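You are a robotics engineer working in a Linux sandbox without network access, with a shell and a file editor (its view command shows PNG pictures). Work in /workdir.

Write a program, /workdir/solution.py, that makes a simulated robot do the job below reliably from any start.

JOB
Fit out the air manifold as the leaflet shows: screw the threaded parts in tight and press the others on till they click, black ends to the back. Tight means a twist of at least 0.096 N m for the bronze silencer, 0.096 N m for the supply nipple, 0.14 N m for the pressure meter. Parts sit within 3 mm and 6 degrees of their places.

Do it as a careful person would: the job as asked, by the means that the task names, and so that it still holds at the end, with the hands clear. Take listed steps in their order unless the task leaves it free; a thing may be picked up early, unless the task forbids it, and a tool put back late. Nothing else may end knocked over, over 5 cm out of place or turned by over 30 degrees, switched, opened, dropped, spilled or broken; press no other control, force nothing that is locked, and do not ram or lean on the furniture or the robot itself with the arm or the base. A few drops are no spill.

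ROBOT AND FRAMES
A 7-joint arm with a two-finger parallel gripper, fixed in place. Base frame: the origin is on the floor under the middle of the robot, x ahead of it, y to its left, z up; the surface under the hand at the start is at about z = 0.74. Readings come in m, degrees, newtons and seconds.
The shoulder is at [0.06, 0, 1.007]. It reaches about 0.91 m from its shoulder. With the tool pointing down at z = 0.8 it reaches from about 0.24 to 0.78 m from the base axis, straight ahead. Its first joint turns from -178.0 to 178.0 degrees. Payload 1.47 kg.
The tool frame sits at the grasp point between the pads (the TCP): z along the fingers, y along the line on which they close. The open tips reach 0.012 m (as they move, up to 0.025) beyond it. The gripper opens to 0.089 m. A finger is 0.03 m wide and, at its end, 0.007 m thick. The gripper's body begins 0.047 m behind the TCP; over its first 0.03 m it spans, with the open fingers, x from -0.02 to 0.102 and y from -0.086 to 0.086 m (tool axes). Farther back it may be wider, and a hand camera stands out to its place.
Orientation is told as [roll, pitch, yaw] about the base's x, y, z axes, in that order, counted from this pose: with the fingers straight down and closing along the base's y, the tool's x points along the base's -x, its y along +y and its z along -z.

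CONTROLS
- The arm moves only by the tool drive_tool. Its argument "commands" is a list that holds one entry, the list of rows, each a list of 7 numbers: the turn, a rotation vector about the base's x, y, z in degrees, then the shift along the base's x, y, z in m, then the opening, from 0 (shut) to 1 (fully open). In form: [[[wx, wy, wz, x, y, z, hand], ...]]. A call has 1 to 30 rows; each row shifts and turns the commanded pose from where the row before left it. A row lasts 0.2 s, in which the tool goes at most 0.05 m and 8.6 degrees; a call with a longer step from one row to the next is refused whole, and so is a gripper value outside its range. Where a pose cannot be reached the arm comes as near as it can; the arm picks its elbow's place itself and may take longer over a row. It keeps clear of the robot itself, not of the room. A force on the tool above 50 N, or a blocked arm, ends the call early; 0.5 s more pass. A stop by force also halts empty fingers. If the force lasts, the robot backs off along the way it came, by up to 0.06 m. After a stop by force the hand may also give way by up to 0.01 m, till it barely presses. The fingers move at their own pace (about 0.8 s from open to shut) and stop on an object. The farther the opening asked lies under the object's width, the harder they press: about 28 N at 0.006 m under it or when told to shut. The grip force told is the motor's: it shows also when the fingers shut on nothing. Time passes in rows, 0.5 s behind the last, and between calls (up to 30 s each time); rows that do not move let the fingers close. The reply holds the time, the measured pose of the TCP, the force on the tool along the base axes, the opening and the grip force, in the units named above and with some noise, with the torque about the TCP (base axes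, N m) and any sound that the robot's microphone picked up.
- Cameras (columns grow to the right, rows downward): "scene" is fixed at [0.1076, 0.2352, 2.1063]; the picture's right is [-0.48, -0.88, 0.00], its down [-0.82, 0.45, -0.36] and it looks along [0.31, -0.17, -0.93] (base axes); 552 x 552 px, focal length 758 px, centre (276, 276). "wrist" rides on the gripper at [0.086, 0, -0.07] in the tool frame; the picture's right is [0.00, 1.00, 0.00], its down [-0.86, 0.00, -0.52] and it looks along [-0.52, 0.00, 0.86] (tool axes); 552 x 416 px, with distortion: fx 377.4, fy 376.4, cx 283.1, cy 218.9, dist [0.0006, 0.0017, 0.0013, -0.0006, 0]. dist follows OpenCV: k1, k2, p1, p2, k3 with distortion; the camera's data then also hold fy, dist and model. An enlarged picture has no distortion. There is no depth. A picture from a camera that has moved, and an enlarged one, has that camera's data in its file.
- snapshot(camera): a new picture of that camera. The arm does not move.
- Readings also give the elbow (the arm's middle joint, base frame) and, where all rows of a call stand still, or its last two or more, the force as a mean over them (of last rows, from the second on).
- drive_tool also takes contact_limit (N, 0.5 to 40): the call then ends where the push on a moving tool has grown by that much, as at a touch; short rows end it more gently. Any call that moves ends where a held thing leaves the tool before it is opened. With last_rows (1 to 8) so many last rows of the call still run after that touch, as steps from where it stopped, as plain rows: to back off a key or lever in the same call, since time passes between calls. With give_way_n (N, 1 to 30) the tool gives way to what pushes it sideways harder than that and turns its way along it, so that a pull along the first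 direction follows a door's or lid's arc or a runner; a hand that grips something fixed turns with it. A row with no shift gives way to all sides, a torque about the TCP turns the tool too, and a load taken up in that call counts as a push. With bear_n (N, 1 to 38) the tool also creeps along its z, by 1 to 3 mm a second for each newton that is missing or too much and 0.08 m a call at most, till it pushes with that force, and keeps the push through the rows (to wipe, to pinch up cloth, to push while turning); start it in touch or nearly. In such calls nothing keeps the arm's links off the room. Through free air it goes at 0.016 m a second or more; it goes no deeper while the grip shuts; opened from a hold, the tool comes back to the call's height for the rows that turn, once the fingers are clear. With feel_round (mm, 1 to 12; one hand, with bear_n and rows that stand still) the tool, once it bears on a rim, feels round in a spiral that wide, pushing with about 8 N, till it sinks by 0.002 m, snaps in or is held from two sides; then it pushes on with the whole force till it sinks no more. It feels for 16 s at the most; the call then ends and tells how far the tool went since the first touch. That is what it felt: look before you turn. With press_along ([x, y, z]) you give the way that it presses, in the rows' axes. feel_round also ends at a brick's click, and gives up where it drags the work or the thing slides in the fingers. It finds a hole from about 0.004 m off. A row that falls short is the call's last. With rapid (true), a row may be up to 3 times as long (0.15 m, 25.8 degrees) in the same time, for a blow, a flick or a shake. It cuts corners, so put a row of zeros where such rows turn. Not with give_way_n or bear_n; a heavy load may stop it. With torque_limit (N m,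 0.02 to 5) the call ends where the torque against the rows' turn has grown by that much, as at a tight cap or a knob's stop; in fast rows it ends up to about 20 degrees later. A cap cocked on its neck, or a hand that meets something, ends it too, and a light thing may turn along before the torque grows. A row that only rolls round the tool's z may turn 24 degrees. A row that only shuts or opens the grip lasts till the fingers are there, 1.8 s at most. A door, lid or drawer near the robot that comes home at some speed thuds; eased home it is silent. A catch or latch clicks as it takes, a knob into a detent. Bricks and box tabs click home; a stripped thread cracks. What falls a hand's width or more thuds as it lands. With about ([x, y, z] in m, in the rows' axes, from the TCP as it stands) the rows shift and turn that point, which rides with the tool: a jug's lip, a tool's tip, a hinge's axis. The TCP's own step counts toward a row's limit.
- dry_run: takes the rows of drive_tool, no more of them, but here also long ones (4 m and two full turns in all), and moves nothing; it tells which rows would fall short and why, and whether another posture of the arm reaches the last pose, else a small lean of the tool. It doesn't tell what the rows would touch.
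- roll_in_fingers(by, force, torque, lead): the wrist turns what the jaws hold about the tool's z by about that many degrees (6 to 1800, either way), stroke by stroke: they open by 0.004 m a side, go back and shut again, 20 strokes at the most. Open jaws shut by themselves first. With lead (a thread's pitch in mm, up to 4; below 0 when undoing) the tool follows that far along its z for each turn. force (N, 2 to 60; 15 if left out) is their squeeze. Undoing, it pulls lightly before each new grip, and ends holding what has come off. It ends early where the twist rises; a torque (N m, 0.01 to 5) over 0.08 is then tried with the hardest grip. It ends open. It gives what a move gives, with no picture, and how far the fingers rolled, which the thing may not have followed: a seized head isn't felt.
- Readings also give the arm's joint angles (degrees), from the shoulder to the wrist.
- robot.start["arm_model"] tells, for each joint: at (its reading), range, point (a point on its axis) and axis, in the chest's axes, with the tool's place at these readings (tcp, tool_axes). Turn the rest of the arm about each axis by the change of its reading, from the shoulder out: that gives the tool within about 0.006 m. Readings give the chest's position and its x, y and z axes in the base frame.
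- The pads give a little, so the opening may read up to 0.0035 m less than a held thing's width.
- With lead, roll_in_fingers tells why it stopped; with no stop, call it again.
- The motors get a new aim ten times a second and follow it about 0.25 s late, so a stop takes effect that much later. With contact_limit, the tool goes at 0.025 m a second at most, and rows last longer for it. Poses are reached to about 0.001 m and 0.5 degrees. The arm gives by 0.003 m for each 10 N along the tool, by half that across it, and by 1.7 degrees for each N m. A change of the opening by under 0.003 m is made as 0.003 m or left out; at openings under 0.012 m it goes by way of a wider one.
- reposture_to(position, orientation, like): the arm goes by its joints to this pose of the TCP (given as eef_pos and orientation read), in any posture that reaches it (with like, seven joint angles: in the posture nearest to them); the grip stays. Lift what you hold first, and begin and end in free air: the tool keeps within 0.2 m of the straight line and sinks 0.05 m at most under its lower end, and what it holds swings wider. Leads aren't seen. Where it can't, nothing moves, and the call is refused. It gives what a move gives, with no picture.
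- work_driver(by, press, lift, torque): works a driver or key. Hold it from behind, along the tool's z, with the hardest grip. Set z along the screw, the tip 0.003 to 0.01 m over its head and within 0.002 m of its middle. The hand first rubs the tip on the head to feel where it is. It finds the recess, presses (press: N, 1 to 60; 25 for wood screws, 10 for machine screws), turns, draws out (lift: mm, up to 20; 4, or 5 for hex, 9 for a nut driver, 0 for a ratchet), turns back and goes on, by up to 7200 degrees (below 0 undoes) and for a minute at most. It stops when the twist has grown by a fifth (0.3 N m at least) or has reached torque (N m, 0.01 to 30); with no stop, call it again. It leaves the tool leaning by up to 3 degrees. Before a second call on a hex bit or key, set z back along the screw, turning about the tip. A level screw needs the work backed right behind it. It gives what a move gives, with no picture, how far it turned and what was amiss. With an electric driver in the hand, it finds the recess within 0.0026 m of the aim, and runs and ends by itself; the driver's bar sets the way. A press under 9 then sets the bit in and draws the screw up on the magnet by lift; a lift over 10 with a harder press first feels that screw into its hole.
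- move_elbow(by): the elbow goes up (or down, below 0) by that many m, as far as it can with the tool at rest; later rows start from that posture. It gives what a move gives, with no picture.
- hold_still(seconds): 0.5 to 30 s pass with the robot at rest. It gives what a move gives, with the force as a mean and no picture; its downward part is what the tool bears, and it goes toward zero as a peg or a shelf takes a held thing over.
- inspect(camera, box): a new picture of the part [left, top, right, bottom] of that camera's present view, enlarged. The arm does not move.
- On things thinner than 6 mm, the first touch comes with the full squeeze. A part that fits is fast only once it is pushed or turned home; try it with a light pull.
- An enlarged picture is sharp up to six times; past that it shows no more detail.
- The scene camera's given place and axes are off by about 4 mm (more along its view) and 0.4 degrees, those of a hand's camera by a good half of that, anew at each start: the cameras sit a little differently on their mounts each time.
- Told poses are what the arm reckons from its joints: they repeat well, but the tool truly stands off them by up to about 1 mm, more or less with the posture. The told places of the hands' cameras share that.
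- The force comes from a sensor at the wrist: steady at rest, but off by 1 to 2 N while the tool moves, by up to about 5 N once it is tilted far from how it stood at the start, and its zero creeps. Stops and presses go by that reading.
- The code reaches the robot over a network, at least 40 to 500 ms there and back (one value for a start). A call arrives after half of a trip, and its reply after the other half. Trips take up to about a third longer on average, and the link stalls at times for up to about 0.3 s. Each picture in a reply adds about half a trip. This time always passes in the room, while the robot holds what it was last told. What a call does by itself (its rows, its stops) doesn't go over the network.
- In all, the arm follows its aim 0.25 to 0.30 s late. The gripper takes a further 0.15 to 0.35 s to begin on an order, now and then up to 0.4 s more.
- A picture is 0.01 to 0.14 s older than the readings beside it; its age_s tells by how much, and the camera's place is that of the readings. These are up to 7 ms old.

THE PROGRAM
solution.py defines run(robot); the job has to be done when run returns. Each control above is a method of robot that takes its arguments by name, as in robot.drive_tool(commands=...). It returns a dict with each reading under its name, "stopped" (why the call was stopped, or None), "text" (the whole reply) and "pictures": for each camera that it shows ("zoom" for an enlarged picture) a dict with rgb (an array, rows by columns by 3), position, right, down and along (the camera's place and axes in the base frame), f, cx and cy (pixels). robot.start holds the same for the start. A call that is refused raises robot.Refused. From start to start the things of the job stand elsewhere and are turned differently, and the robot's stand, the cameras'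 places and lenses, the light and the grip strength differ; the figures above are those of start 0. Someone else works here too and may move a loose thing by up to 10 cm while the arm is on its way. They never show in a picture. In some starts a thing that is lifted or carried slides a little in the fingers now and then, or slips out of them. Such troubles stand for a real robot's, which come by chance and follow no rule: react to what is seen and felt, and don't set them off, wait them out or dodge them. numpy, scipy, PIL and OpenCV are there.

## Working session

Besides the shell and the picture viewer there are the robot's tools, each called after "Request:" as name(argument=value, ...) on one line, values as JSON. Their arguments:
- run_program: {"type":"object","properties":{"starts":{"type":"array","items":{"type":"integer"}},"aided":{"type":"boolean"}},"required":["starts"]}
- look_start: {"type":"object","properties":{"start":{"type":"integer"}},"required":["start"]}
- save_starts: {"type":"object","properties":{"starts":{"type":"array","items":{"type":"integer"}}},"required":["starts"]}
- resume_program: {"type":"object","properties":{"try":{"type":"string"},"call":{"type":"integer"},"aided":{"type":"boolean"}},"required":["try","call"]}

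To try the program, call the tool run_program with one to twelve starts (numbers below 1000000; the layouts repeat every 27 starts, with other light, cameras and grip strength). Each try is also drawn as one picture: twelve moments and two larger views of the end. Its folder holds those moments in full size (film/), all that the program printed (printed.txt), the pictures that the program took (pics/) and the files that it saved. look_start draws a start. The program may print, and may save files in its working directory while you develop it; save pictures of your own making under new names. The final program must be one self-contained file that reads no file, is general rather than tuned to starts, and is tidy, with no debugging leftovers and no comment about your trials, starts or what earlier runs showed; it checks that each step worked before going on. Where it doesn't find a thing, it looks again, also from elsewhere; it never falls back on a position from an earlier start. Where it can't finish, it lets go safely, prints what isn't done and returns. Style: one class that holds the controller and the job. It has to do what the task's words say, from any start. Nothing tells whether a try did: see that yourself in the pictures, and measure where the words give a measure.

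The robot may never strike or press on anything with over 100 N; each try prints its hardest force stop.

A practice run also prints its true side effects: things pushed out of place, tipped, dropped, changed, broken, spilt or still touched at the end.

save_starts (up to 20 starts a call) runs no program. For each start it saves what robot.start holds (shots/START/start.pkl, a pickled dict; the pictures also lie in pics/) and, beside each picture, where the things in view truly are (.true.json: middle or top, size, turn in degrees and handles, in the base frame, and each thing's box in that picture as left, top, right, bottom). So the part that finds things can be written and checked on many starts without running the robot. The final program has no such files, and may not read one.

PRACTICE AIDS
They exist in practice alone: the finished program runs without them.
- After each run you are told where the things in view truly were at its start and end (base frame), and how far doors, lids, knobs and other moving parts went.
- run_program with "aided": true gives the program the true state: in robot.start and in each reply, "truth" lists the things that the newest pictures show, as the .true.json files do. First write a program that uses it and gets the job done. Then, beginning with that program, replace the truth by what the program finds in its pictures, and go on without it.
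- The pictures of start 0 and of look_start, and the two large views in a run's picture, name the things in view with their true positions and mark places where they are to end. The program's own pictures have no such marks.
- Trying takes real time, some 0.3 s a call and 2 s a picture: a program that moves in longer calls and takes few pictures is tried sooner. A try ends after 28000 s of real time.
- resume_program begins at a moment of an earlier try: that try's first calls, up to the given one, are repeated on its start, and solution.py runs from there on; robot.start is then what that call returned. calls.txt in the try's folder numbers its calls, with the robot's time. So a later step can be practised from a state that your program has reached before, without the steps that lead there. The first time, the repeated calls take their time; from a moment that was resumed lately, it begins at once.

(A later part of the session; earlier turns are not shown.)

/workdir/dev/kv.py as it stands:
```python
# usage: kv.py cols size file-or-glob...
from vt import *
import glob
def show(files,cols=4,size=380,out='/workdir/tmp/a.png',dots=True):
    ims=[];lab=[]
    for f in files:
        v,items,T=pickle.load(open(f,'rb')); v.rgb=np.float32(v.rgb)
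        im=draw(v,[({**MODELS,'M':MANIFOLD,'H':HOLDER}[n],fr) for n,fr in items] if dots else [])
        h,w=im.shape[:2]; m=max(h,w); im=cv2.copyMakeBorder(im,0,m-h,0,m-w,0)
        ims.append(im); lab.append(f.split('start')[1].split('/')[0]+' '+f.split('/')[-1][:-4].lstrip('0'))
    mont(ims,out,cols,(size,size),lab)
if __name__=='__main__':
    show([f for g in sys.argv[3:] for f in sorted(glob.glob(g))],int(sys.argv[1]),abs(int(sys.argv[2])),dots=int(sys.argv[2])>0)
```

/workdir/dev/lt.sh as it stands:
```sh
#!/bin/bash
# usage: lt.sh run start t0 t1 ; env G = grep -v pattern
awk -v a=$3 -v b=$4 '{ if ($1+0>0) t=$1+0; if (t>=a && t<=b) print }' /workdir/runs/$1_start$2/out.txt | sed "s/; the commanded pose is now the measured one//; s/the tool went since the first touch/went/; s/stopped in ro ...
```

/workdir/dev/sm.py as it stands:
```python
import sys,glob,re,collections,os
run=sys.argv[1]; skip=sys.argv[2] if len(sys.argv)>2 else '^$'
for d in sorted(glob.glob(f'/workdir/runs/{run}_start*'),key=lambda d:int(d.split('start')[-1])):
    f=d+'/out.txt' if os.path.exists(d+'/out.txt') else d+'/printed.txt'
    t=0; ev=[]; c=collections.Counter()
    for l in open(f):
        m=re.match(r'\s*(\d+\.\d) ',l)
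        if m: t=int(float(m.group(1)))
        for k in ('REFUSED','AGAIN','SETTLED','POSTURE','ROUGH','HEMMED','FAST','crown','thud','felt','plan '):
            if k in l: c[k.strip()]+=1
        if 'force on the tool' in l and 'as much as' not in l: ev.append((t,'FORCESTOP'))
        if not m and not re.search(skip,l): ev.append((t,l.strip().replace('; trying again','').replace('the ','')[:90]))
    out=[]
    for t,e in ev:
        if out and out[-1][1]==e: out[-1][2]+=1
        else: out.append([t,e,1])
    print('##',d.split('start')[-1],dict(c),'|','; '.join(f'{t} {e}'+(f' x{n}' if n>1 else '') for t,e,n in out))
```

Request:
run_program(starts=[56,75,76,77,78,79,80,81,82,83,84,85], aided=true)

```text
start 56: the program ran to its end; ended at 1877 s after 939 calls; force stops 0; side effects: none; picture: runs/031_start56/film.png
truly, at the start (base frame, m): red solenoid valve middle [0.647, 0.175, 0.752], turned 43.0 degrees; green solenoid valve middle [0.539, 0.243, 0.752], turned -30.0 degrees; blue solenoid valve middle [0.355, 0.001, 0.752], turned -139.0 degrees; blanking plate middle [0.652, 0.285, 0.749], turned 45.0 degrees; hose fitting middle [0.683, -0.48, 0.748], turned -56.0 degrees; hose fitting middle [0.454, -0.261, 0.748], turned -127.0 degrees; hose fitting middle [0.731, -0.15, 0.748], turned -100.0 degrees; port stopper middle [0.386, -0.248, 0.748], turned 141.0 degrees; bronze silencer middle [0.551, -0.61, 0.749], turned 54.0 degrees; bronze silencer middle [0.439, -0.43, 0.749], turned -163.0 degrees; supply nipple middle [0.712, -0.398, 0.75], turned 103.0 degrees; pressure meter middle [0.446, -0.136, 0.759], turned -83.0 degrees; regulator cap middle [0.524, -0.226, 0.752], turned 137.0 degrees
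truly, at the end (base frame, m): red solenoid valve middle [0.635, -0.087, 0.801], turned -90.0 degrees; green solenoid valve middle [0.635, -0.129, 0.801], turned -90.0 degrees; blue solenoid valve middle [0.635, -0.171, 0.801], turned -90.0 degrees; blanking plate middle [0.635, -0.213, 0.785], turned -90.0 degrees; hose fitting middle [0.577, -0.129, 0.782], turned 48.0 degrees; hose fitting middle [0.577, -0.171, 0.782], turned 169.0 degrees; hose fitting middle [0.577, -0.087, 0.782], turned -117.0 degrees; port stopper middle [0.577, -0.213, 0.78], turned -123.0 degrees; bronze silencer middle [0.652, -0.26, 0.79], turned -135.0 degrees; bronze silencer middle [0.578, -0.26, 0.79], turned -135.0 degrees; supply nipple middle [0.615, -0.291, 0.789], turned -169.0 degrees; pressure meter middle [0.585, -0.028, 0.786], turned -65.0 degrees; regulator cap middle [0.648, -0.03, 0.788], turned -180.0 degrees; valve block leaflet middle [0.857, -0.122, 0.873], turned -90.0 degrees

start 75: the program ran to its end; ended at 1672 s after 863 calls; force stops 0; side effects: none; picture: runs/031_start75/film.png
truly, at the start (base frame, m): red solenoid valve middle [0.549, 0.357, 0.752], turned -55.0 degrees; green solenoid valve middle [0.66, 0.293, 0.752], turned -120.0 degrees; blue solenoid valve middle [0.553, 0.258, 0.752], turned -4.0 degrees; blanking plate middle [0.411, 0.095, 0.749], turned -36.0 degrees; hose fitting middle [0.522, -0.083, 0.748], turned 75.0 degrees; hose fitting middle [0.791, -0.163, 0.748], turned -107.0 degrees; hose fitting middle [0.519, -0.164, 0.748], turned -8.0 degrees; port stopper middle [0.736, -0.189, 0.748], turned 18.0 degrees; bronze silencer middle [0.75, 0.155, 0.749], turned -76.0 degrees; bronze silencer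 middle [0.6, -0.431, 0.749], turned -162.0 degrees; supply nipple middle [0.447, -0.12, 0.75], turned 16.0 degrees; pressure meter middle [0.744, 0.023, 0.759], turned 84.0 degrees; regulator cap middle [0.788, 0.371, 0.752], turned 167.0 degrees
truly, at the end (base frame, m): red solenoid valve middle [0.635, 0.113, 0.801], turned -90.0 degrees; green solenoid valve middle [0.635, 0.071, 0.801], turned -90.0 degrees; blue solenoid valve middle [0.635, 0.029, 0.801], turned -90.0 degrees; blanking plate middle [0.635, -0.013, 0.785], turned -90.0 degrees; hose fitting middle [0.577, 0.029, 0.782], turned -60.0 degrees; hose fitting middle [0.577, 0.113, 0.782], turned 4.0 degrees; hose fitting middle [0.577, 0.071, 0.782], turned -48.0 degrees; port stopper middle [0.577, -0.013, 0.78], turned 56.0 degrees; bronze silencer middle [0.578, -0.06, 0.79], turned -134.0 degrees; bronze silencer middle [0.652, -0.06, 0.79], turned -99.0 degrees; supply nipple middle [0.615, -0.091, 0.789], turned -120.0 degrees; pressure meter middle [0.585, 0.172, 0.786], turned 103.0 degrees; regulator cap middle [0.648, 0.17, 0.788], turned 89.0 degrees; valve block leaflet middle [0.901, 0.098, 0.873], turned -93.0 degrees

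start 76: the program ran to its end; ended at 1720 s after 879 calls; force stops 0; side effects: none; picture: runs/031_start76/film.png
truly, at the start (base frame, m): red solenoid valve middle [0.383, 0.279, 0.752], turned 165.0 degrees; green solenoid valve middle [0.671, 0.128, 0.752], turned 26.0 degrees; blue solenoid valve middle [0.584, 0.288, 0.752], turned -16.0 degrees; blanking plate middle [0.481, 0.39, 0.749], turned 147.0 degrees; hose fitting middle [0.376, -0.485, 0.748], turned 60.0 degrees; hose fitting middle [0.465, -0.341, 0.748], turned -28.0 degrees; hose fitting middle [0.352, -0.283, 0.748], turned 86.0 degrees; port stopper middle [0.772, -0.313, 0.748], turned 106.0 degrees; bronze silencer middle [0.389, -0.067, 0.749], turned 27.0 degrees; bronze silencer middle [0.671, -0.156, 0.749], turned -114.0 degrees; supply nipple middle [0.756, -0.265, 0.75], turned 25.0 degrees; pressure meter middle [0.766, -0.484, 0.759], turned 38.0 degrees; regulator cap middle [0.419, 0.196, 0.752], turned -127.0 degrees
truly, at the end (base frame, m): red solenoid valve middle [0.585, 0.013, 0.801], turned -90.0 degrees; green solenoid valve middle [0.585, -0.029, 0.801], turned -90.0 degrees; blue solenoid valve middle [0.585, -0.071, 0.801], turned -90.0 degrees; blanking plate middle [0.585, -0.113, 0.785], turned -90.0 degrees; hose fitting middle [0.527, -0.071, 0.782], turned 75.0 degrees; hose fitting middle [0.527, 0.013, 0.782], turned -88.0 degrees; hose fitting middle [0.527, -0.029, 0.782], turned 121.0 degrees; port stopper middle [0.527, -0.113, 0.78], turned 3.0 degrees; bronze silencer middle [0.602, -0.16, 0.79], turned 71.0 degrees; bronze silencer middle [0.528, -0.16, 0.79], turned -146.0 degrees; supply nipple middle [0.565, -0.191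, 0.789], turned 48.0 degrees; pressure meter middle [0.535, 0.072, 0.786], turned 33.0 degrees; regulator cap middle [0.598, 0.07, 0.788], turned -175.0 degrees; valve block leaflet middle [0.83, -0.003, 0.873], turned -85.0 degrees

start 77: the program ran to its end; ended at 2211 s after 1221 calls; force stops 0; side effects: none; picture: runs/031_start77/film.png
truly, at the start (base frame, m): red solenoid valve middle [0.599, 0.363, 0.752], turned -106.0 degrees; green solenoid valve middle [0.591, 0.572, 0.752], turned -73.0 degrees; blue solenoid valve middle [0.438, 0.335, 0.752], turned 115.0 degrees; blanking plate middle [0.665, -0.039, 0.749], turned -68.0 degrees; hose fitting middle [0.642, 0.191, 0.749], turned 65.0 degrees; hose fitting middle [0.71, -0.119, 0.748], turned -70.0 degrees; hose fitting middle [0.673, -0.206, 0.748], turned 116.0 degrees; port stopper middle [0.496, -0.202, 0.748], turned 151.0 degrees; bronze silencer middle [0.467, 0.115, 0.749], turned 32.0 degrees; bronze silencer middle [0.438, 0.021, 0.749], turned 17.0 degrees; supply nipple middle [0.448, -0.085, 0.75], turned 64.0 degrees; pressure meter middle [0.801, -0.237, 0.759], turned -131.0 degrees; regulator cap middle [0.428, 0.241, 0.752], turned 176.0 degrees; valve block leaflet middle [0.849, 0.143, 0.873], turned -89.0 degrees
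truly, at the end (base frame, m): red solenoid valve middle [0.585, 0.163, 0.801], turned -90.0 degrees; green solenoid valve middle [0.585, 0.121, 0.801], turned -90.0 degrees; blue solenoid valve middle [0.636, 0.722, 0.752], turned 129.0 degrees; blanking plate middle [0.585, 0.037, 0.785], turned -90.0 degrees; hose fitting middle [0.527, 0.079, 0.782], turned -40.0 degrees; hose fitting middle [0.527, 0.121, 0.782], turned 50.0 degrees; hose fitting middle [0.527, 0.163, 0.782], turned 4.0 degrees; port stopper middle [0.527, 0.037, 0.78], turned 38.0 degrees; bronze silencer middle [0.602, -0.01, 0.79], turned 150.0 degrees; bronze silencer middle [0.528, -0.01, 0.79], turned 164.0 degrees; supply nipple middle [0.565, -0.041, 0.789], turned -119.0 degrees; pressure meter middle [0.535, 0.222, 0.786], turned 30.0 degrees; regulator cap middle [0.598, 0.22, 0.788], turned 167.0 degrees; valve block leaflet middle [0.849, 0.143, 0.873], turned -89.0 degrees

start 78: the program ran to its end; ended at 1641 s after 833 calls; force stops 0; side effects: none; picture: runs/031_start78/film.png
truly, at the start (base frame, m): red solenoid valve middle [0.475, 0.135, 0.752], turned 161.0 degrees; green solenoid valve middle [0.644, 0.548, 0.752], turned 70.0 degrees; blue solenoid valve middle [0.695, 0.262, 0.752], turned -146.0 degrees; blanking plate middle [0.632, 0.421, 0.749], turned -107.0 degrees; hose fitting middle [0.469, -0.076, 0.748], turned -76.0 degrees; hose fitting middle [0.69, -0.122, 0.748], turned 123.0 degrees; hose fitting middle [0.488, -0.371, 0.748], turned 43.0 degrees; port stopper middle [0.529, 0.045, 0.748], turned -158.0 degrees; bronze silencer middle [0.713, -0.078, 0.749], turned -173.0 degrees; bronze silencer middle [0.835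, -0.262, 0.749], turned -49.0 degrees; supply nipple middle [0.488, -0.144, 0.75], turned 46.0 degrees; pressure meter middle [0.601, -0.137, 0.759], turned -112.0 degrees; regulator cap middle [0.45, 0.305, 0.752], turned 164.0 degrees
truly, at the end (base frame, m): red solenoid valve middle [0.635, 0.113, 0.801], turned -90.0 degrees; green solenoid valve middle [0.635, 0.071, 0.801], turned -90.0 degrees; blue solenoid valve middle [0.635, 0.029, 0.801], turned -90.0 degrees; blanking plate middle [0.635, -0.013, 0.785], turned -90.0 degrees; hose fitting middle [0.577, 0.071, 0.782], turned -56.0 degrees; hose fitting middle [0.577, 0.113, 0.782], turned -66.0 degrees; hose fitting middle [0.577, 0.029, 0.782], turned 60.0 degrees; port stopper middle [0.577, -0.013, 0.78], turned -56.0 degrees; bronze silencer middle [0.652, -0.06, 0.79], turned -103.0 degrees; bronze silencer middle [0.578, -0.06, 0.79], turned -89.0 degrees; supply nipple middle [0.615, -0.091, 0.789], turned -105.0 degrees; pressure meter middle [0.585, 0.172, 0.786], turned -89.0 degrees; regulator cap middle [0.648, 0.17, 0.788], turned 147.0 degrees; valve block leaflet middle [0.871, 0.097, 0.873], turned -93.0 degrees

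start 79: the program ran to its end; ended at 1894 s after 912 calls; force stops 0; side effects: none; picture: runs/031_start79/film.png
truly, at the start (base frame, m): red solenoid valve middle [0.555, 0.365, 0.752], turned 42.0 degrees; green solenoid valve middle [0.348, 0.291, 0.752], turned -147.0 degrees; blue solenoid valve middle [0.656, 0.373, 0.752], turned 26.0 degrees; blanking plate middle [0.341, 0.134, 0.749], turned 7.0 degrees; hose fitting middle [0.541, -0.072, 0.753], turned 15.0 degrees; hose fitting middle [0.471, 0.024, 0.748], turned 101.0 degrees; hose fitting middle [0.504, -0.22, 0.748], turned 78.0 degrees; port stopper middle [0.607, -0.099, 0.748], turned 35.0 degrees; bronze silencer middle [0.679, 0.099, 0.749], turned 2.0 degrees; bronze silencer middle [0.379, -0.092, 0.749], turned -149.0 degrees; supply nipple middle [0.442, -0.15, 0.75], turned -61.0 degrees; pressure meter middle [0.693, -0.328, 0.759], turned -126.0 degrees; regulator cap middle [0.69, 0.245, 0.752], turned 112.0 degrees
truly, at the end (base frame, m): red solenoid valve middle [0.585, 0.163, 0.801], turned -90.0 degrees; green solenoid valve middle [0.585, 0.121, 0.801], turned -90.0 degrees; blue solenoid valve middle [0.585, 0.079, 0.801], turned -90.0 degrees; blanking plate middle [0.585, 0.037, 0.785], turned -90.0 degrees; hose fitting middle [0.527, 0.163, 0.782], turned -93.0 degrees; hose fitting middle [0.527, 0.079, 0.782], turned 44.0 degrees; hose fitting middle [0.527, 0.121, 0.782], turned 27.0 degrees; port stopper middle [0.527, 0.037, 0.78], turned 101.0 degrees; bronze silencer middle [0.602, -0.01, 0.79], turned -90.0 degrees; bronze silencer middle [0.528, -0.01, 0.79], turned -104.0 degrees; supply nipple middle [0.565, -0.041, 0.789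], turned 60.0 degrees; pressure meter middle [0.535, 0.222, 0.786], turned -72.0 degrees; regulator cap middle [0.598, 0.22, 0.788], turned 105.0 degrees; valve block leaflet middle [0.855, 0.094, 0.873], turned -97.0 degrees

start 80: the program ran to its end; ended at 1949 s after 907 calls; force stops 0; side effects: none; picture: runs/031_start80/film.png
truly, at the start (base frame, m): red solenoid valve middle [0.581, 0.52, 0.752], turned 48.0 degrees; green solenoid valve middle [0.504, 0.279, 0.752], turned -140.0 degrees; blue solenoid valve middle [0.65, 0.282, 0.752], turned -85.0 degrees; blanking plate middle [0.335, 0.337, 0.749], turned 114.0 degrees; hose fitting middle [0.699, -0.257, 0.748], turned -96.0 degrees; hose fitting middle [0.432, 0.058, 0.748], turned 1.0 degrees; hose fitting middle [0.333, -0.17, 0.748], turned -4.0 degrees; port stopper middle [0.77, -0.376, 0.748], turned 54.0 degrees; bronze silencer middle [0.361, -0.111, 0.749], turned 118.0 degrees; bronze silencer middle [0.655, -0.156, 0.749], turned -160.0 degrees; supply nipple middle [0.673, -0.094, 0.75], turned 176.0 degrees; pressure meter middle [0.455, -0.056, 0.76], turned 86.0 degrees; regulator cap middle [0.48, 0.468, 0.752], turned 165.0 degrees
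truly, at the end (base frame, m): red solenoid valve middle [0.585, 0.113, 0.801], turned -90.0 degrees; green solenoid valve middle [0.585, 0.071, 0.801], turned -90.0 degrees; blue solenoid valve middle [0.585, 0.029, 0.801], turned -90.0 degrees; blanking plate middle [0.585, -0.013, 0.785], turned -90.0 degrees; hose fitting middle [0.527, 0.029, 0.782], turned -95.0 degrees; hose fitting middle [0.527, 0.071, 0.782], turned -39.0 degrees; hose fitting middle [0.527, 0.113, 0.782], turned -35.0 degrees; port stopper middle [0.527, -0.013, 0.78], turned -78.0 degrees; bronze silencer middle [0.528, -0.06, 0.79], turned -120.0 degrees; bronze silencer middle [0.602, -0.06, 0.79], turned -141.0 degrees; supply nipple middle [0.565, -0.091, 0.789], turned -71.0 degrees; pressure meter middle [0.535, 0.172, 0.786], turned -86.0 degrees; regulator cap middle [0.598, 0.17, 0.788], turned 141.0 degrees; valve block leaflet middle [0.824, 0.032, 0.873], turned -92.0 degrees

start 81: the program ran to its end; ended at 2185 s after 1068 calls; force stops 0; side effects: none; picture: runs/031_start81/film.png
truly, at the start (base frame, m): red solenoid valve middle [0.488, 0.298, 0.752], turned 135.0 degrees; green solenoid valve middle [0.403, 0.034, 0.752], turned 38.0 degrees; blue solenoid valve middle [0.701, 0.326, 0.752], turned 114.0 degrees; blanking plate middle [0.592, 0.314, 0.749], turned 25.0 degrees; hose fitting middle [0.525, -0.446, 0.748], turned 179.0 degrees; hose fitting middle [0.428, -0.192, 0.748], turned -56.0 degrees; hose fitting middle [0.709, -0.283, 0.748], turned -35.0 degrees; port stopper middle [0.678, -0.151, 0.748], turned 169.0 degrees; bronze silencer middle [0.415, -0.097, 0.749], turned 128.0 degrees; bronze silencer middle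 [0.469, -0.352, 0.749], turned 26.0 degrees; supply nipple middle [0.659, -0.22, 0.75], turned 157.0 degrees; pressure meter middle [0.637, -0.294, 0.759], turned 175.0 degrees; regulator cap middle [0.686, -0.042, 0.752], turned 72.0 degrees
truly, at the end (base frame, m): red solenoid valve middle [0.585, 0.063, 0.801], turned -90.0 degrees; green solenoid valve middle [0.585, 0.021, 0.801], turned -90.0 degrees; blue solenoid valve middle [0.585, -0.021, 0.801], turned -90.0 degrees; blanking plate middle [0.585, -0.063, 0.785], turned -90.0 degrees; hose fitting middle [0.527, 0.063, 0.782], turned 13.0 degrees; hose fitting middle [0.527, 0.021, 0.782], turned -33.0 degrees; port stopper middle [0.527, -0.063, 0.78], turned -19.0 degrees; bronze silencer middle [0.602, -0.11, 0.79], turned -120.0 degrees; bronze silencer middle [0.528, -0.11, 0.79], turned 74.0 degrees; supply nipple middle [0.565, -0.141, 0.789], turned 62.0 degrees; pressure meter middle [0.535, 0.122, 0.786], turned -146.0 degrees; regulator cap middle [0.598, 0.12, 0.788], turned 77.0 degrees; valve block leaflet middle [0.855, 0.005, 0.873], turned -81.0 degrees

start 82: the program ran to its end; ended at 2693 s after 1389 calls; force stops 0; side effects: none; picture: runs/031_start82/film.png
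truly, at the start (base frame, m): red solenoid valve middle [0.64, 0.372, 0.752], turned 102.0 degrees; green solenoid valve middle [0.491, 0.026, 0.752], turned -95.0 degrees; blue solenoid valve middle [0.707, 0.101, 0.752], turned -12.0 degrees; blanking plate middle [0.482, 0.139, 0.749], turned -145.0 degrees; hose fitting middle [0.584, -0.45, 0.748], turned -15.0 degrees; hose fitting middle [0.414, 0.008, 0.748], turned 35.0 degrees; hose fitting middle [0.85, -0.251, 0.748], turned 142.0 degrees; port stopper middle [0.488, -0.151, 0.748], turned -33.0 degrees; bronze silencer middle [0.714, -0.066, 0.749], turned -102.0 degrees; bronze silencer middle [0.708, -0.121, 0.749], turned -21.0 degrees; supply nipple middle [0.75, -0.193, 0.75], turned -178.0 degrees; pressure meter middle [0.577, -0.148, 0.759], turned -25.0 degrees; regulator cap middle [0.705, 0.275, 0.752], turned -125.0 degrees
truly, at the end (base frame, m): red solenoid valve middle [0.635, 0.113, 0.801], turned -91.0 degrees; green solenoid valve middle [0.499, 0.139, 0.758], turned 158.0 degrees; blue solenoid valve middle [0.635, 0.029, 0.801], turned -90.0 degrees; blanking plate middle [0.635, -0.013, 0.785], turned -90.0 degrees; hose fitting middle [0.577, 0.113, 0.782], turned -76.0 degrees; hose fitting middle [0.577, 0.029, 0.782], turned -47.0 degrees; hose fitting middle [0.577, 0.071, 0.782], turned 106.0 degrees; port stopper middle [0.577, -0.013, 0.78], turned -120.0 degrees; bronze silencer middle [0.652, -0.06, 0.79], turned -108.0 degrees; bronze silencer middle [0.578, -0.06, 0.79], turned 153.0 degrees; supply nipple middle [0.615, -0.091, 0.789], turned -120.0 degrees; pressure meter middle [0.585, 0.172, 0.786], turned -54.0 degrees; regulator cap middle [0.648, 0.17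, 0.788], turned -118.0 degrees; valve block leaflet middle [0.889, 0.099, 0.873], turned -81.0 degrees

start 83: the program ran to its end; ended at 1767 s after 859 calls; force stops 0; side effects: none; picture: runs/031_start83/film.png
truly, at the start (base frame, m): red solenoid valve middle [0.647, 0.175, 0.752], turned 43.0 degrees; green solenoid valve middle [0.539, 0.243, 0.752], turned -30.0 degrees; blue solenoid valve middle [0.355, 0.001, 0.752], turned -139.0 degrees; blanking plate middle [0.652, 0.285, 0.749], turned 45.0 degrees; hose fitting middle [0.683, -0.48, 0.748], turned -56.0 degrees; hose fitting middle [0.454, -0.262, 0.748], turned -127.0 degrees; hose fitting middle [0.731, -0.151, 0.748], turned -100.0 degrees; port stopper middle [0.386, -0.249, 0.748], turned 141.0 degrees; bronze silencer middle [0.551, -0.61, 0.749], turned 54.0 degrees; bronze silencer middle [0.439, -0.43, 0.749], turned -163.0 degrees; supply nipple middle [0.712, -0.399, 0.75], turned 103.0 degrees; pressure meter middle [0.446, -0.137, 0.759], turned -83.0 degrees; regulator cap middle [0.523, -0.226, 0.752], turned 137.0 degrees
truly, at the end (base frame, m): red solenoid valve middle [0.635, -0.087, 0.801], turned -90.0 degrees; green solenoid valve middle [0.635, -0.129, 0.801], turned -90.0 degrees; blue solenoid valve middle [0.635, -0.171, 0.801], turned -90.0 degrees; blanking plate middle [0.635, -0.213, 0.785], turned -90.0 degrees; hose fitting middle [0.577, -0.087, 0.782], turned 139.0 degrees; hose fitting middle [0.577, -0.129, 0.782], turned -101.0 degrees; hose fitting middle [0.577, -0.171, 0.782], turned -165.0 degrees; port stopper middle [0.577, -0.213, 0.78], turned 132.0 degrees; bronze silencer middle [0.652, -0.26, 0.79], turned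 -149.0 degrees; bronze silencer middle [0.578, -0.26, 0.79], turned -150.0 degrees; supply nipple middle [0.615, -0.291, 0.789], turned -167.0 degrees; pressure meter middle [0.585, -0.028, 0.786], turned -59.0 degrees; regulator cap middle [0.648, -0.03, 0.788], turned 180.0 degrees; valve block leaflet middle [0.857, -0.122, 0.873], turned -90.0 degrees

start 84: the program ran to its end; ended at 1652 s after 820 calls; force stops 0; side effects: none; picture: runs/031_start84/film.png
truly, at the start (base frame, m): red solenoid valve middle [0.497, 0.188, 0.752], turned -8.0 degrees; green solenoid valve middle [0.428, 0.334, 0.752], turned -36.0 degrees; blue solenoid valve middle [0.478, 0.529, 0.752], turned 52.0 degrees; blanking plate middle [0.61, 0.327, 0.749], turned 125.0 degrees; hose fitting middle [0.545, -0.157, 0.748], turned -26.0 degrees; hose fitting middle [0.483, -0.019, 0.748], turned -151.0 degrees; hose fitting middle [0.405, -0.184, 0.748], turned 48.0 degrees; port stopper middle [0.719, -0.305, 0.748], turned -98.0 degrees; bronze silencer middle [0.39, -0.112, 0.749], turned -50.0 degrees; bronze silencer middle [0.647, -0.095, 0.749], turned -24.0 degrees; supply nipple middle [0.758, -0.097, 0.75], turned -32.0 degrees; pressure meter middle [0.729, 0.007, 0.759], turned -97.0 degrees; regulator cap middle [0.721, 0.227, 0.752], turned 76.0 degrees
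truly, at the end (base frame, m): red solenoid valve middle [0.635, 0.163, 0.801], turned -90.0 degrees; green solenoid valve middle [0.635, 0.121, 0.801], turned -90.0 degrees; blue solenoid valve middle [0.635, 0.079, 0.801], turned -90.0 degrees; blanking plate middle [0.635, 0.037, 0.785], turned -90.0 degrees; hose fitting middle [0.577, 0.163, 0.782], turned -18.0 degrees; hose fitting middle [0.577, 0.079, 0.782], turned -40.0 degrees; hose fitting middle [0.577, 0.121, 0.782], turned -60.0 degrees; port stopper middle [0.577, 0.037, 0.78], turned 46.0 degrees; bronze silencer middle [0.578, -0.01, 0.79], turned -74.0 degrees; bronze silencer middle [0.652, -0.01, 0.79], turned -104.0 degrees; supply nipple middle [0.615, -0.041, 0.789], turned -105.0 degrees; pressure meter middle [0.585, 0.222, 0.786], turned -66.0 degrees; regulator cap middle [0.648, 0.22, 0.788], turned 76.0 degrees; valve block leaflet middle [0.903, 0.115, 0.873], turned -89.0 degrees

start 85: the program ran to its end; ended at 1740 s after 827 calls; force stops 0; side effects: none; picture: runs/031_start85/film.png
truly, at the start (base frame, m): red solenoid valve middle [0.386, 0.106, 0.752], turned 43.0 degrees; green solenoid valve middle [0.656, 0.481, 0.752], turned 18.0 degrees; blue solenoid valve middle [0.322, 0.319, 0.752], turned -162.0 degrees; blanking plate middle [0.504, 0.291, 0.749], turned 135.0 degrees; hose fitting middle [0.664, -0.266, 0.748], turned -51.0 degrees; hose fitting middle [0.641, -0.034, 0.748], turned -24.0 degrees; hose fitting middle [0.436, 0.028, 0.748], turned 142.0 degrees; bronze silencer middle [0.694, 0.139, 0.749], turned 122.0 degrees; bronze silencer middle [0.706, -0.028, 0.749], turned 64.0 degrees; supply nipple middle [0.599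, -0.414, 0.75], turned 134.0 degrees; pressure meter middle [0.51, -0.141, 0.759], turned 30.0 degrees; regulator cap middle [0.439, 0.424, 0.752], turned 54.0 degrees
truly, at the end (base frame, m): red solenoid valve middle [0.585, 0.113, 0.801], turned -90.0 degrees; green solenoid valve middle [0.585, 0.071, 0.801], turned -90.0 degrees; blue solenoid valve middle [0.585, 0.029, 0.801], turned -90.0 degrees; blanking plate middle [0.585, -0.013, 0.785], turned -90.0 degrees; hose fitting middle [0.527, 0.113, 0.782], turned 62.0 degrees; hose fitting middle [0.527, 0.029, 0.782], turned -53.0 degrees; hose fitting middle [0.527, 0.071, 0.782], turned -86.0 degrees; port stopper middle [0.527, -0.013, 0.78], turned -47.0 degrees; bronze silencer middle [0.602, -0.06, 0.79], turned -139.0 degrees; bronze silencer middle [0.528, -0.06, 0.79], turned -137.0 degrees; supply nipple middle [0.565, -0.091, 0.789], turned -116.0 degrees; pressure meter middle [0.535, 0.172, 0.786], turned 92.0 degrees; regulator cap middle [0.598, 0.17, 0.788], turned 25.0 degrees; valve block leaflet middle [0.849, 0.069, 0.873], turned -86.0 degrees
```

```bash
cd /workdir; python3 dev/sm.py 031 | sed "s/{[^}]*}//"; for s in 77 81 82; do grep "=====" runs/031_start$s/out.txt | awk '{printf "%s %s; ",$1,$3}'; echo; done
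```

```text
## 56  | 999 green: green slipped out of fingers x2; 1232 blue: blue slipped out of fingers; 1870 all parts are fitted
## 75  | 359 silencer: silencer is not where it was; 1665 all parts are fitted
## 76  | 1367 fitting: fitting slipped out of fingers; 1712 all parts are fitted
## 77  | 343 silencer: silencer slipped out of fingers x2; 1146 red: red does not touch down where it should; 1409 blue: blue slipped out of fingers x2; 1457 blue: no way to take blue x13; 2205 not fitted: blue
## 78  | 1635 all parts are fitted
## 79  | 232 silencer: silencer is not where it was; 1888 all parts are fitted
## 80  | 1000 nipple: nipple did not go home; 1117 red: red slipped out of fingers; 1942 all parts are fitted
## 81  | 73 meter: meter slipped out of fingers; 878 silencer: silencer slipped out of fingers; 2038 no fitting was found; 2178 not fitted: fitting
## 82  | 78 meter: meter slipped out of fingers; 991 red: red slipped out of fingers; 1146 green: green slipped out of fingers; 1656 no green was found; 1734 blue: something lies in way; 1893 blank: hand met something on its way down; 2033 blank: blank is not where it was; 2686 not fitted: green
## 83  | 1760 all parts are fitted
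## 84  | 1644 all parts are fitted
## 85  | 1734 all parts are fitted
39.0 meter; 320.3 silencer; 552.1 silencer; 790.3 nipple; 992.0 cap; 1038.9 red; 1230.2 green; 1350.8 blue; 1592.9 blank; 1684.7 fitting; 1819.7 fitting; 1941.2 fitting; 2070.1 stopper; 
43.0 meter; 635.0 silencer; 850.3 silencer; 1077.0 nipple; 1274.0 cap; 1322.6 red; 1420.1 green; 1552.5 blue; 1706.1 blank; 1757.0 fitting; 1897.2 fitting; 2038.8 fitting; 2038.8 stopper; 
45.7 meter; 218.7 silencer; 437.4 silencer; 656.2 nipple; 871.0 cap; 918.6 red; 1117.9 green; 1656.9 blue; 1879.7 blank; 2180.0 fitting; 2284.4 fitting; 2413.9 fitting; 2554.1 stopper; 
```

```bash
cd /workdir; export G="site share|upright|rolled|fingers rolled|first|SETTLED|down|push"; echo "## 77"; dev/lt.sh 031 77 1350 1490; echo "## 81"; dev/lt.sh 031 81 0 660 | grep -v -E "hover|held shares|beside|entry|proud"; echo ...; dev/lt.sh 031 81 660 2040 | grep -E "fitting|missing"
```

```text
## 77
 1350.8 proud 0.73 [0.26,-0.19,0.02]
 1350.8 ===== blue 20 -21 cpu 88.97
 1359.0 study blue shares 0.85 0.76 tilt 90.01 at [439.73,334.68,752.14] low -0.44
 1359.0 plan blue stand w 62.0 theta 65.01 lean 25.0 costs 2.27 1.3 early 0.01
 1364.5 hover share 0.92 shift [0.39,-0.35,-0.41] [0.28,0.16,0.37]
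 1369.5 grip 62.0 [-0.2,-0.2,0.5]
 1382.6 bench True [-0.0,0.71,4.9] [0.6,0.4,0.2]
 1394.0 study blue shares 0.77 0.7 tilt 0.43 at [440.81,399.21,765.73] low 0.1
 1394.0 plan blue fit w 62.0 theta 0.34 lean 0.25 costs 0.22 0.13 early 0.0
 1399.9 hover share 0.87 shift [0.25,-0.09,-0.47] [-0.09,-0.29,-0.29]
 1405.0 grip 62.0 [-0.1,0.0,0.0]
 1409.8 >> ['stopped: the held thing left the tool'] F [0.3,-3.1,1.9] w 0.05 z 0.88
blue: the blue slipped out of the fingers
 1415.3 new blue [634.28,302.72,752.79] 3.95
 1422.0 study blue shares 0.85 0.78 tilt 91.65 at [609.13,308.22,754.94] low 0.15
 1422.0 missing []
 1422.0 plan blue stand w 62.0 theta 56.66 lean 35.22 costs 4.23 1.03 early 0.35
 1430.6 hover share 0.91 shift [0.73,-0.63,-0.62] [0.14,0.34,-0.24]
 1435.4 grip 62.0 [0.2,0.2,0.0]
 1444.2 >> ['heard: thud','stopped: the held thing left the tool'] F [-0.1,0.7,-0.1] w 0.05 z 0.97
 1444.2 POSTURE OFF [57.9,48.61,0.13,65.88,16.07,47.95,113.29] [-2.2,6.39,-8.83,-9.08,34.13,-27.05,6.91]
blue: the blue slipped out of the fingers
 1450.8 new blue [622.45,742.62,752.25] 7.01
 1457.5 study blue shares 0.85 0.77 tilt 90.59 at [637.74,722.39,752.64] low 0.1
 1457.5 missing []
blue: no way to take the blue
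 1462.1 missing []
 1468.6 study blue shares 0.8 0.72 tilt 90.51 at [637.79,722.34,752.73] low 0.18
blue: no way to take the blue
 1473.6 missing []
 1480.0 study blue shares 0.85 0.77 tilt 90.22 at [637.83,722.66,752.45] low -0.14
blue: no way to take the blue
 1484.7 missing []
## 81
 43.0 fixtures 0.88 0.94 0.92 [563.66,1.54,775.49] [563.82,-321.08,757.18] mount [-0.02,-0.75,-2.67]
 43.0 missing []
 43.0 ===== meter -30 122 cpu 8.98
 55.6 study meter shares 0.93 0.85 tilt 0.22 at [635.12,-293.22,759.4] low 0.79
 55.6 plan meter fit w 40.0 theta 0.16 lean 0.15 costs 0.28 0.21 early 0.0
 68.3 grip 39.5 [0.1,-0.3,0.3]
 73.4 >> ['stopped: the held thing left the tool'] F [0.1,-0.1,0.2] w 0.03 z 0.86
 73.4 POSTURE OFF [16.33,8.87,-1.79,122.25,0.6,48.71,-30.37] [-42.43,29.53,0.59,-42.55,-0.0,13.29,3.17]
meter: the meter slipped out of the fingers
 79.5 gone fitting 0.0 -45.51
 79.5 new meter [724.37,-233.74,768.93] 7.08
 86.2 study meter shares 0.84 0.75 tilt 179.71 at [724.62,-234.19,759.08] low 0.4
 86.2 missing ['fitting']
 93.7 missing ['fitting']
 99.1 missing ['fitting']
 103.6 missing ['fitting']
 108.1 missing ['fitting']
 116.2 missing ['fitting']
 124.7 missing ['fitting']
 130.6 missing ['fitting']
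 139.8 missing ['fitting']
 143.7 missing ['fitting']
 148.6 missing ['fitting']
 159.4 missing ['fitting']
 164.4 missing ['fitting']
 168.5 missing ['fitting']
 172.6 missing ['fitting']
 181.1 missing ['fitting']
 185.0 missing ['fitting']
 193.6 missing ['fitting']
 197.2 new fitting [626.9,-76.13,783.43] 1.04
 210.2 study fitting shares 0.13 0.18 tilt 91.29 at [627.42,-90.21,780.1] low -3.51
 210.2 REJECT 2.33 True
 210.2 missing ['fitting']
 214.9 missing ['fitting']
 219.4 missing ['fitting']
 222.8 missing ['fitting']
 226.5 missing ['fitting']
 230.4 missing ['fitting']
 233.8 missing ['fitting']
 237.7 missing ['fitting']
 244.1 missing ['fitting']
 248.8 missing ['fitting']
 252.2 missing ['fitting']
 255.5 missing ['fitting']
 261.6 missing ['fitting']
 270.1 missing ['fitting']
 275.5 missing ['fitting']
 285.6 missing ['fitting']
 289.9 missing ['fitting']
 293.4 missing ['fitting']
 304.3 missing ['fitting']
 308.3 missing ['fitting']
 317.4 missing ['fitting']
 322.5 new fitting [616.01,163.16,751.44] 0.78
 335.9 study fitting shares 0.32 0.26 tilt 89.93 at [613.28,146.14,751.44] low 0.04
 335.9 REJECT 0.93 False
 335.9 missing ['fitting']
 342.9 missing ['fitting']
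 349.6 missing ['fitting']
 354.4 missing ['fitting']
 359.0 missing ['fitting']
 368.1 missing ['fitting']
 377.3 missing ['fitting']
 380.4 missing ['fitting']
 386.6 missing ['fitting']
 390.9 missing ['fitting']
 394.5 missing ['fitting']
 397.6 missing ['fitting']
 397.6 plan meter lay w 40.0 theta 120.71 lean 59.0 costs 1.13 1.53 early 0.0
 414.0 grip 39.2 [-0.1,0.3,0.7]
 432.0 bench True [0.25,0.33,1.27] [0.2,-0.2,0.5]
 441.4 study meter shares 0.86 0.78 tilt 89.34 at [396.41,401.49,760.0] low 0.57
 441.4 plan meter stand w 40.0 theta 54.34 lean 35.0 costs 0.66 0.9 early 0.0
 456.0 grip 39.2 [-0.9,-0.4,2.6]
 475.9 refit [-2.47,0.78,5.3] [-3.79,0.05,-0.12]
 485.6 plan meter fit w 40.0 theta 0.09 lean 0.05 costs 0.2 0.15 early 0.0
 499.2 grip 39.9 [0.5,-0.3,0.2]
 514.4 refit [-1.85,-0.25,1.33] [0.71,-0.64,-0.02]
 536.9 >> ['went: [-0.0004,-0.0001,-0.0002]'] F [1.2,-2.2,8.3] w 0.04 z 0.81
 538.0 felt [-0.55,0.23,3.92] [0.7,-0.3,0.8]
 635.0 ===== silencer 37 -110 cpu 118.89
 644.6 study silencer shares 0.97 0.89 tilt 97.34 at [413.32,-96.5,750.24] low 1.39
 644.6 plan silencer lay w 22.0 theta 122.34 lean 25.0 costs 0.51 4.23 early 0.0
 659.2 grip 22.0 [0.2,-0.2,0.0]
...
 892.9 missing []
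 1757.0 ===== fitting -38 63 cpu 165.72
 1768.2 study fitting shares 0.68 0.62 tilt 90.36 at [523.9,-445.53,747.55] low 0.1
 1768.2 plan fitting lay w 16.0 theta 90.36 lean 0.0 costs 0.85 5.39 early 0.0
 1804.2 study fitting shares 0.65 0.62 tilt 90.86 at [396.25,-403.21,748.76] low 1.23
 1804.2 plan fitting stand w 16.0 theta 26.86 lean 64.0 costs 4.42 1.48 early 5.21
 1850.0 plan fitting fit w 16.0 theta 0.09 lean 0.01 costs 0.88 0.31 early 0.0
 1897.2 ===== fitting -38 21 cpu 170.35
 1908.3 study fitting shares 0.77 0.7 tilt 89.92 at [426.44,-190.51,747.75] low 0.35
 1908.3 plan fitting lay w 16.0 theta 101.92 lean 12.0 costs 0.27 5.4 early 0.0
 1943.2 study fitting shares 0.8 0.71 tilt 90.22 at [440.69,276.91,748.24] low 0.81
 1943.2 plan fitting stand w 16.0 theta 26.22 lean 64.0 costs 4.94 1.53 early 5.4
 1994.5 plan fitting fit w 16.0 theta 0.07 lean 0.03 costs 0.85 0.26 early 0.0
 2038.8 ===== fitting -38 -21 cpu 174.76
no fitting was found
```

```bash
cd /workdir/dev; ls ../runs/031_start81 ../runs/031_start81/film | head -40; python3 kv.py 6 -260 '/workdir/runs/031_start81/k/000[789]*scan.pkl' '/workdir/runs/031_start81/k/001*scan.pkl' '/workdir/runs/031_start81/k/002[0-3]*scan.pkl'
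```

```text
../runs/031_start81:
calls.txt
film
film.png
k
out.txt
pics
printed.txt
solution.py

../runs/031_start81/film:
00_0s.png
01_56s.png
02_104s.png
03_180s.png
04_284s.png
05_456s.png
06_674s.png
07_914s.png
08_1193s.png
09_1492s.png
10_1837s.png
11_2185s.png
```

View /workdir/tmp/a.png

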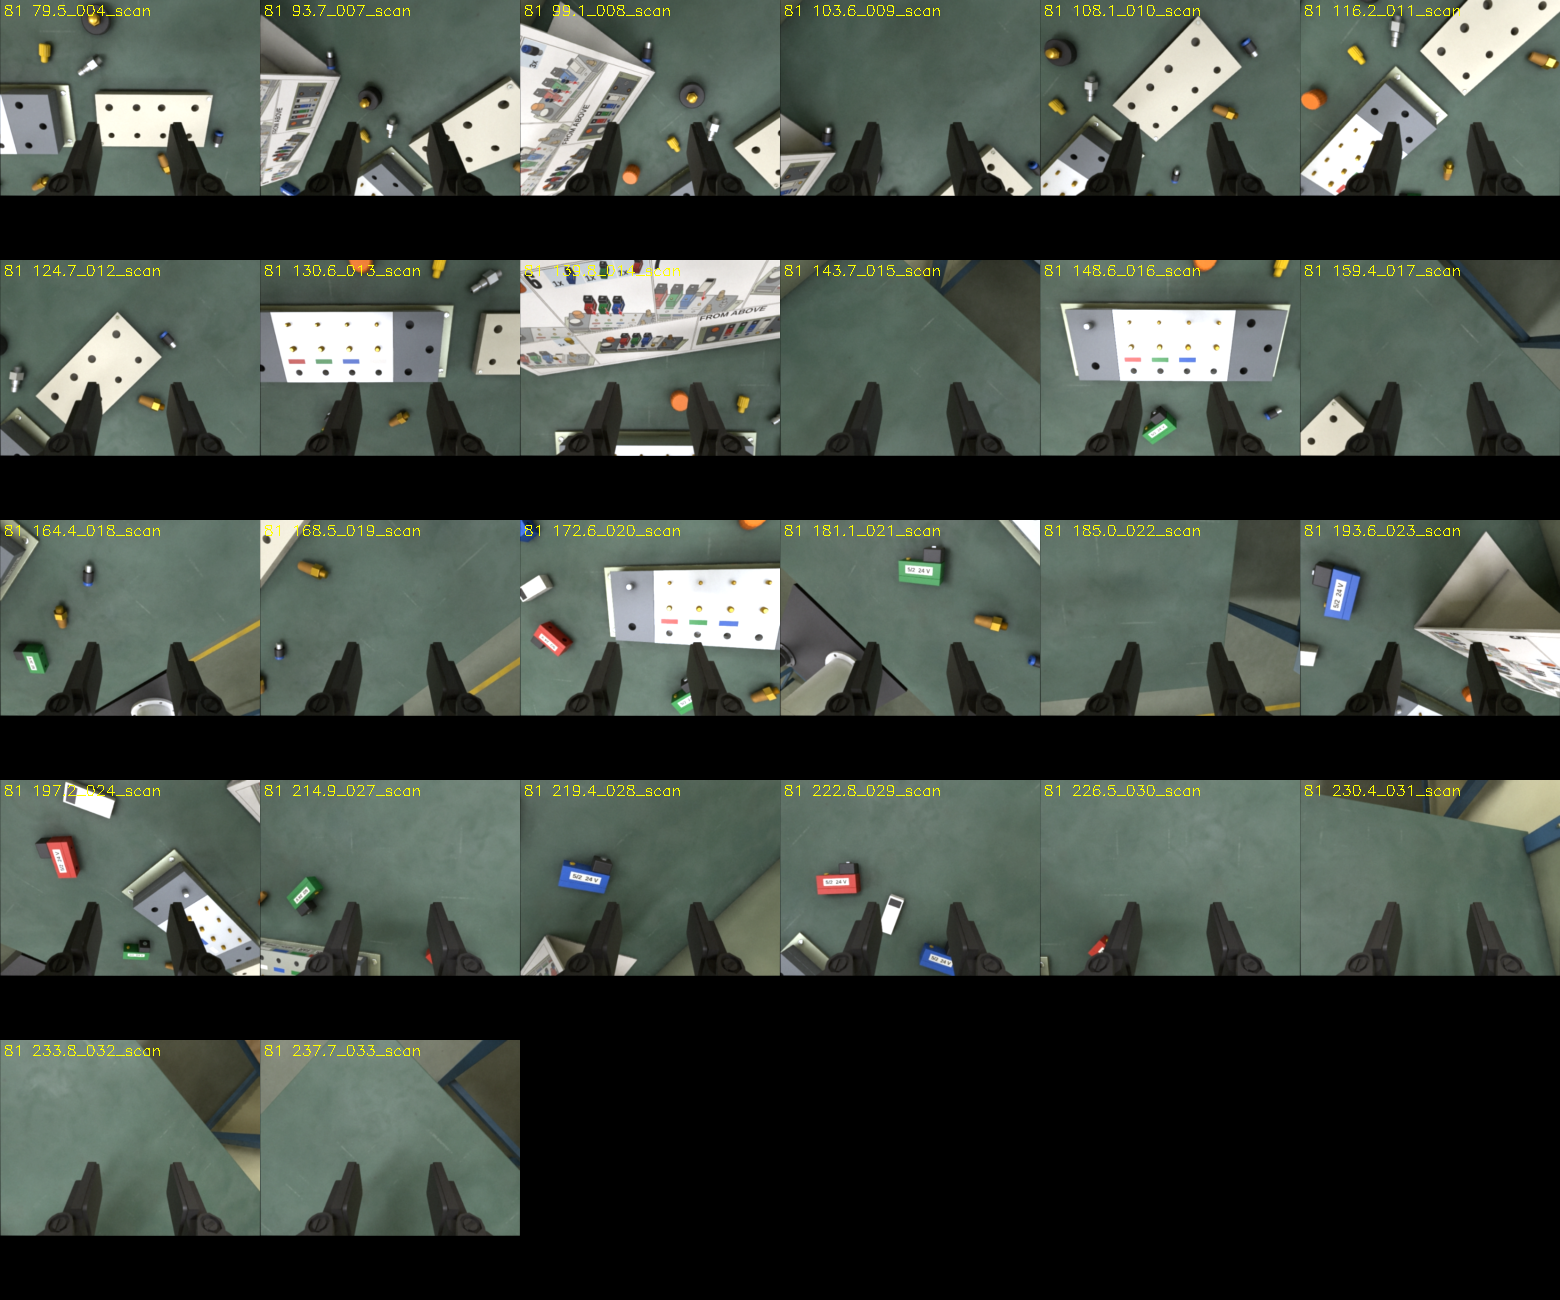

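```bash
cd /workdir; export G="site share|upright|rolled|fingers rolled|first|SETTLED|down|push|missing \['green'\]"; dev/lt.sh 031 82 1117 1660 | head -40;  dev/lt.sh 031 82 1660 2100 | grep -v -E "held shares|beside|entry|proud|hover" | head -40; cd dev; python3 kv.py 4 -380 '/workdir/runs/031_start82/k/011[4-9]*scan.pkl' '/workdir/runs/031_start82/k/011[4-9]*study.pkl' 
```

```text
 1117.9 proud 0.76 [0.16,-0.17,0.22]
 1117.9 ===== green 20 21 cpu 56.68
 1125.5 study green shares 0.87 0.79 tilt 89.72 at [492.62,25.8,752.37] low 0.05
 1125.5 plan green stand w 62.0 theta 64.72 lean 25.0 costs 2.41 1.31 early 0.22
 1135.2 hover share 0.9 shift [-0.41,0.52,-0.05] [-0.15,-0.1,0.09]
 1140.7 grip 62.1 [-0.3,-0.3,0.2]
 1146.8 >> ['heard: thud','stopped: the held thing left the tool'] F [-3.3,10.0,-3.5] w 0.05 z 0.87
 1146.8 POSTURE OFF [27.37,18.39,-0.69,112.84,-9.5,74.2,102.39] [-25.47,-14.29,8.49,15.36,21.2,-15.4,-18.69]
green: the green slipped out of the fingers
 1153.2 gone blank 0.13 -84.23
 1153.2 new green [488.84,112.7,780.79] 2.34
 1160.4 study green shares 0.25 0.25 tilt 177.19 at [491.7,116.88,764.32] low -1.8
 1160.4 REJECT 2.42 True
 1160.4 missing ['green','blank']
 1168.7 new blank [471.45,143.46,770.98] 3.15
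 1175.7 study blank shares 0.59 0.51 tilt 179.69 at [486.77,147.15,749.49] low 0.26
 1175.7 new green [488.83,109.21,781.07] 2.08
 1182.6 study green shares 0.2 0.16 tilt 90.74 at [501.93,139.67,771.23] low -0.24
 1182.6 REJECT 2.14 False
 1200.4 new green [479.91,109.37,780.77] 0.88
 1208.0 study green shares 0.2 0.18 tilt 178.88 at [490.85,117.58,765.06] low -0.33
 1208.0 REJECT 2.08 False
 1220.2 gone blank 0.02 -26.46
 1220.2 new green [491.9,111.37,780.86] 1.25
 1228.1 study green shares 0.31 0.32 tilt 146.45 at [496.9,123.85,760.7] low -1.02
 1228.1 REJECT 4.08 True
 1228.1 missing ['green','blank']
 1232.0 new blank [633.1,-19.45,807.26] 2.68
 1245.1 study blank shares 0.23 0.3 tilt 13.85 at [638.23,-26.77,787.8] low -3.76
 1245.1 REJECT 4.04 True
 1245.1 missing ['green','blank']
 1249.7 missing ['green','blank']
 1252.8 missing ['green','blank']
 1257.5 new blank [642.76,-174.34,758.17] 1.71
 1265.4 study blank shares 0.3 0.22 tilt 93.61 at [637.18,-182.07,770.18] low -1.23
 1265.4 REJECT 3.38 True
 1265.4 missing ['green','blank']
 1274.5 missing ['green','blank']
 1278.6 new blank [565.83,-193.99,789.14] 2.44
 1291.3 study blank shares 0.2 0.28 tilt 92.9 at [575.9,-213.74,766.51] low -4.51
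 1667.3 study blue shares 0.91 0.83 tilt 89.59 at [709.04,100.62,752.51] low 0.09
 1667.3 plan blue lay w 62.0 theta 89.59 lean 0.21 costs 1.24 3.08 early 0.0
 1679.6 grip 62.1 [0.5,-0.5,0.0]
 1693.1 bench True [0.02,0.18,2.71] [0.7,-0.4,-0.1]
 1703.3 study blue shares 0.86 0.78 tilt 89.9 at [483.44,319.6,752.48] low 0.16
 1703.3 plan blue stand w 62.0 theta 64.9 lean 25.0 costs 2.36 1.38 early 0.22
 1719.0 grip 62.1 [0.9,-0.4,0.2]
 1734.4 bench True [0.06,0.14,19.45] [0.8,-0.8,0.1]
blue: something lies in the way
 1736.4 aside stand [0.44,0.24,0.74]
 1740.9 bench True [-0.24,0.24,19.85] [0.6,-0.7,0.1]
 1742.9 aside lay [0.56,0.32,0.74]
 1758.2 bench True [0.77,0.68,-0.52] [0.6,-1.0,0.1]
 1764.5 gone blue 0.13 -100.84
 1764.5 new blue [606.13,311.36,752.25] 6.45
 1772.5 study blue shares 0.9 0.82 tilt 90.02 at [581.51,316.6,752.26] low -0.0
 1772.5 missing []
 1772.5 plan blue stand w 62.0 theta 31.02 lean 59.0 costs 3.36 0.65 early 0.0
 1789.8 grip 62.1 [1.0,-0.8,-0.1]
 1805.7 bench True [0.26,0.29,0.01] [0.6,-1.0,0.0]
 1816.8 study blue shares 0.73 0.65 tilt 0.14 at [442.12,239.98,765.1] low -0.1
 1816.8 plan blue fit w 62.0 theta 0.12 lean 0.08 costs 0.35 0.37 early 0.0
 1830.7 grip 62.1 [1.0,-0.2,0.0]
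 1858.5 >> ['went: [-0.0009,0.0005,-0.0016]','SANK'] F [2.2,0.0,-2.1] w 0.06 z 0.8
 1870.4 crown [0.53,0.26,1.58] [0.7,-0.7,0.6]
 1877.5 >> ['heard: snap'] F [-1.7,-0.3,27.8] w 0.0 z 0.85
 1879.7 ===== blank 20 -63 cpu 224.48
 1879.7 plan blank lay ROUGH w 66.8 theta 2.56 lean 0.0 costs 5.07 2.06 early 0.0
 1901.4 missing []
 1908.8 study blank shares 0.74 0.83 tilt 83.55 at [569.2,-71.37,758.1] low -0.35
 1908.8 REJECT 2.94 False
 1913.6 new blank [596.85,-187.36,771.0] 2.88
 1921.2 study blank shares 0.29 0.21 tilt 94.27 at [601.02,-181.09,770.26] low -0.69
 1921.2 REJECT 3.13 True
 1921.2 missing ['blank']
 1926.7 new blank [587.71,-107.89,787.74] 2.23
 1936.0 study blank shares 0.28 0.24 tilt 179.48 at [592.38,-92.85,784.77] low -0.66
 1936.0 REJECT 2.74 False
 1936.0 new blank [573.45,73.64,807.15] 1.82
 1944.5 study blank shares 0.35 0.29 tilt 93.01 at [570.31,72.72,807.15] low -0.49
```

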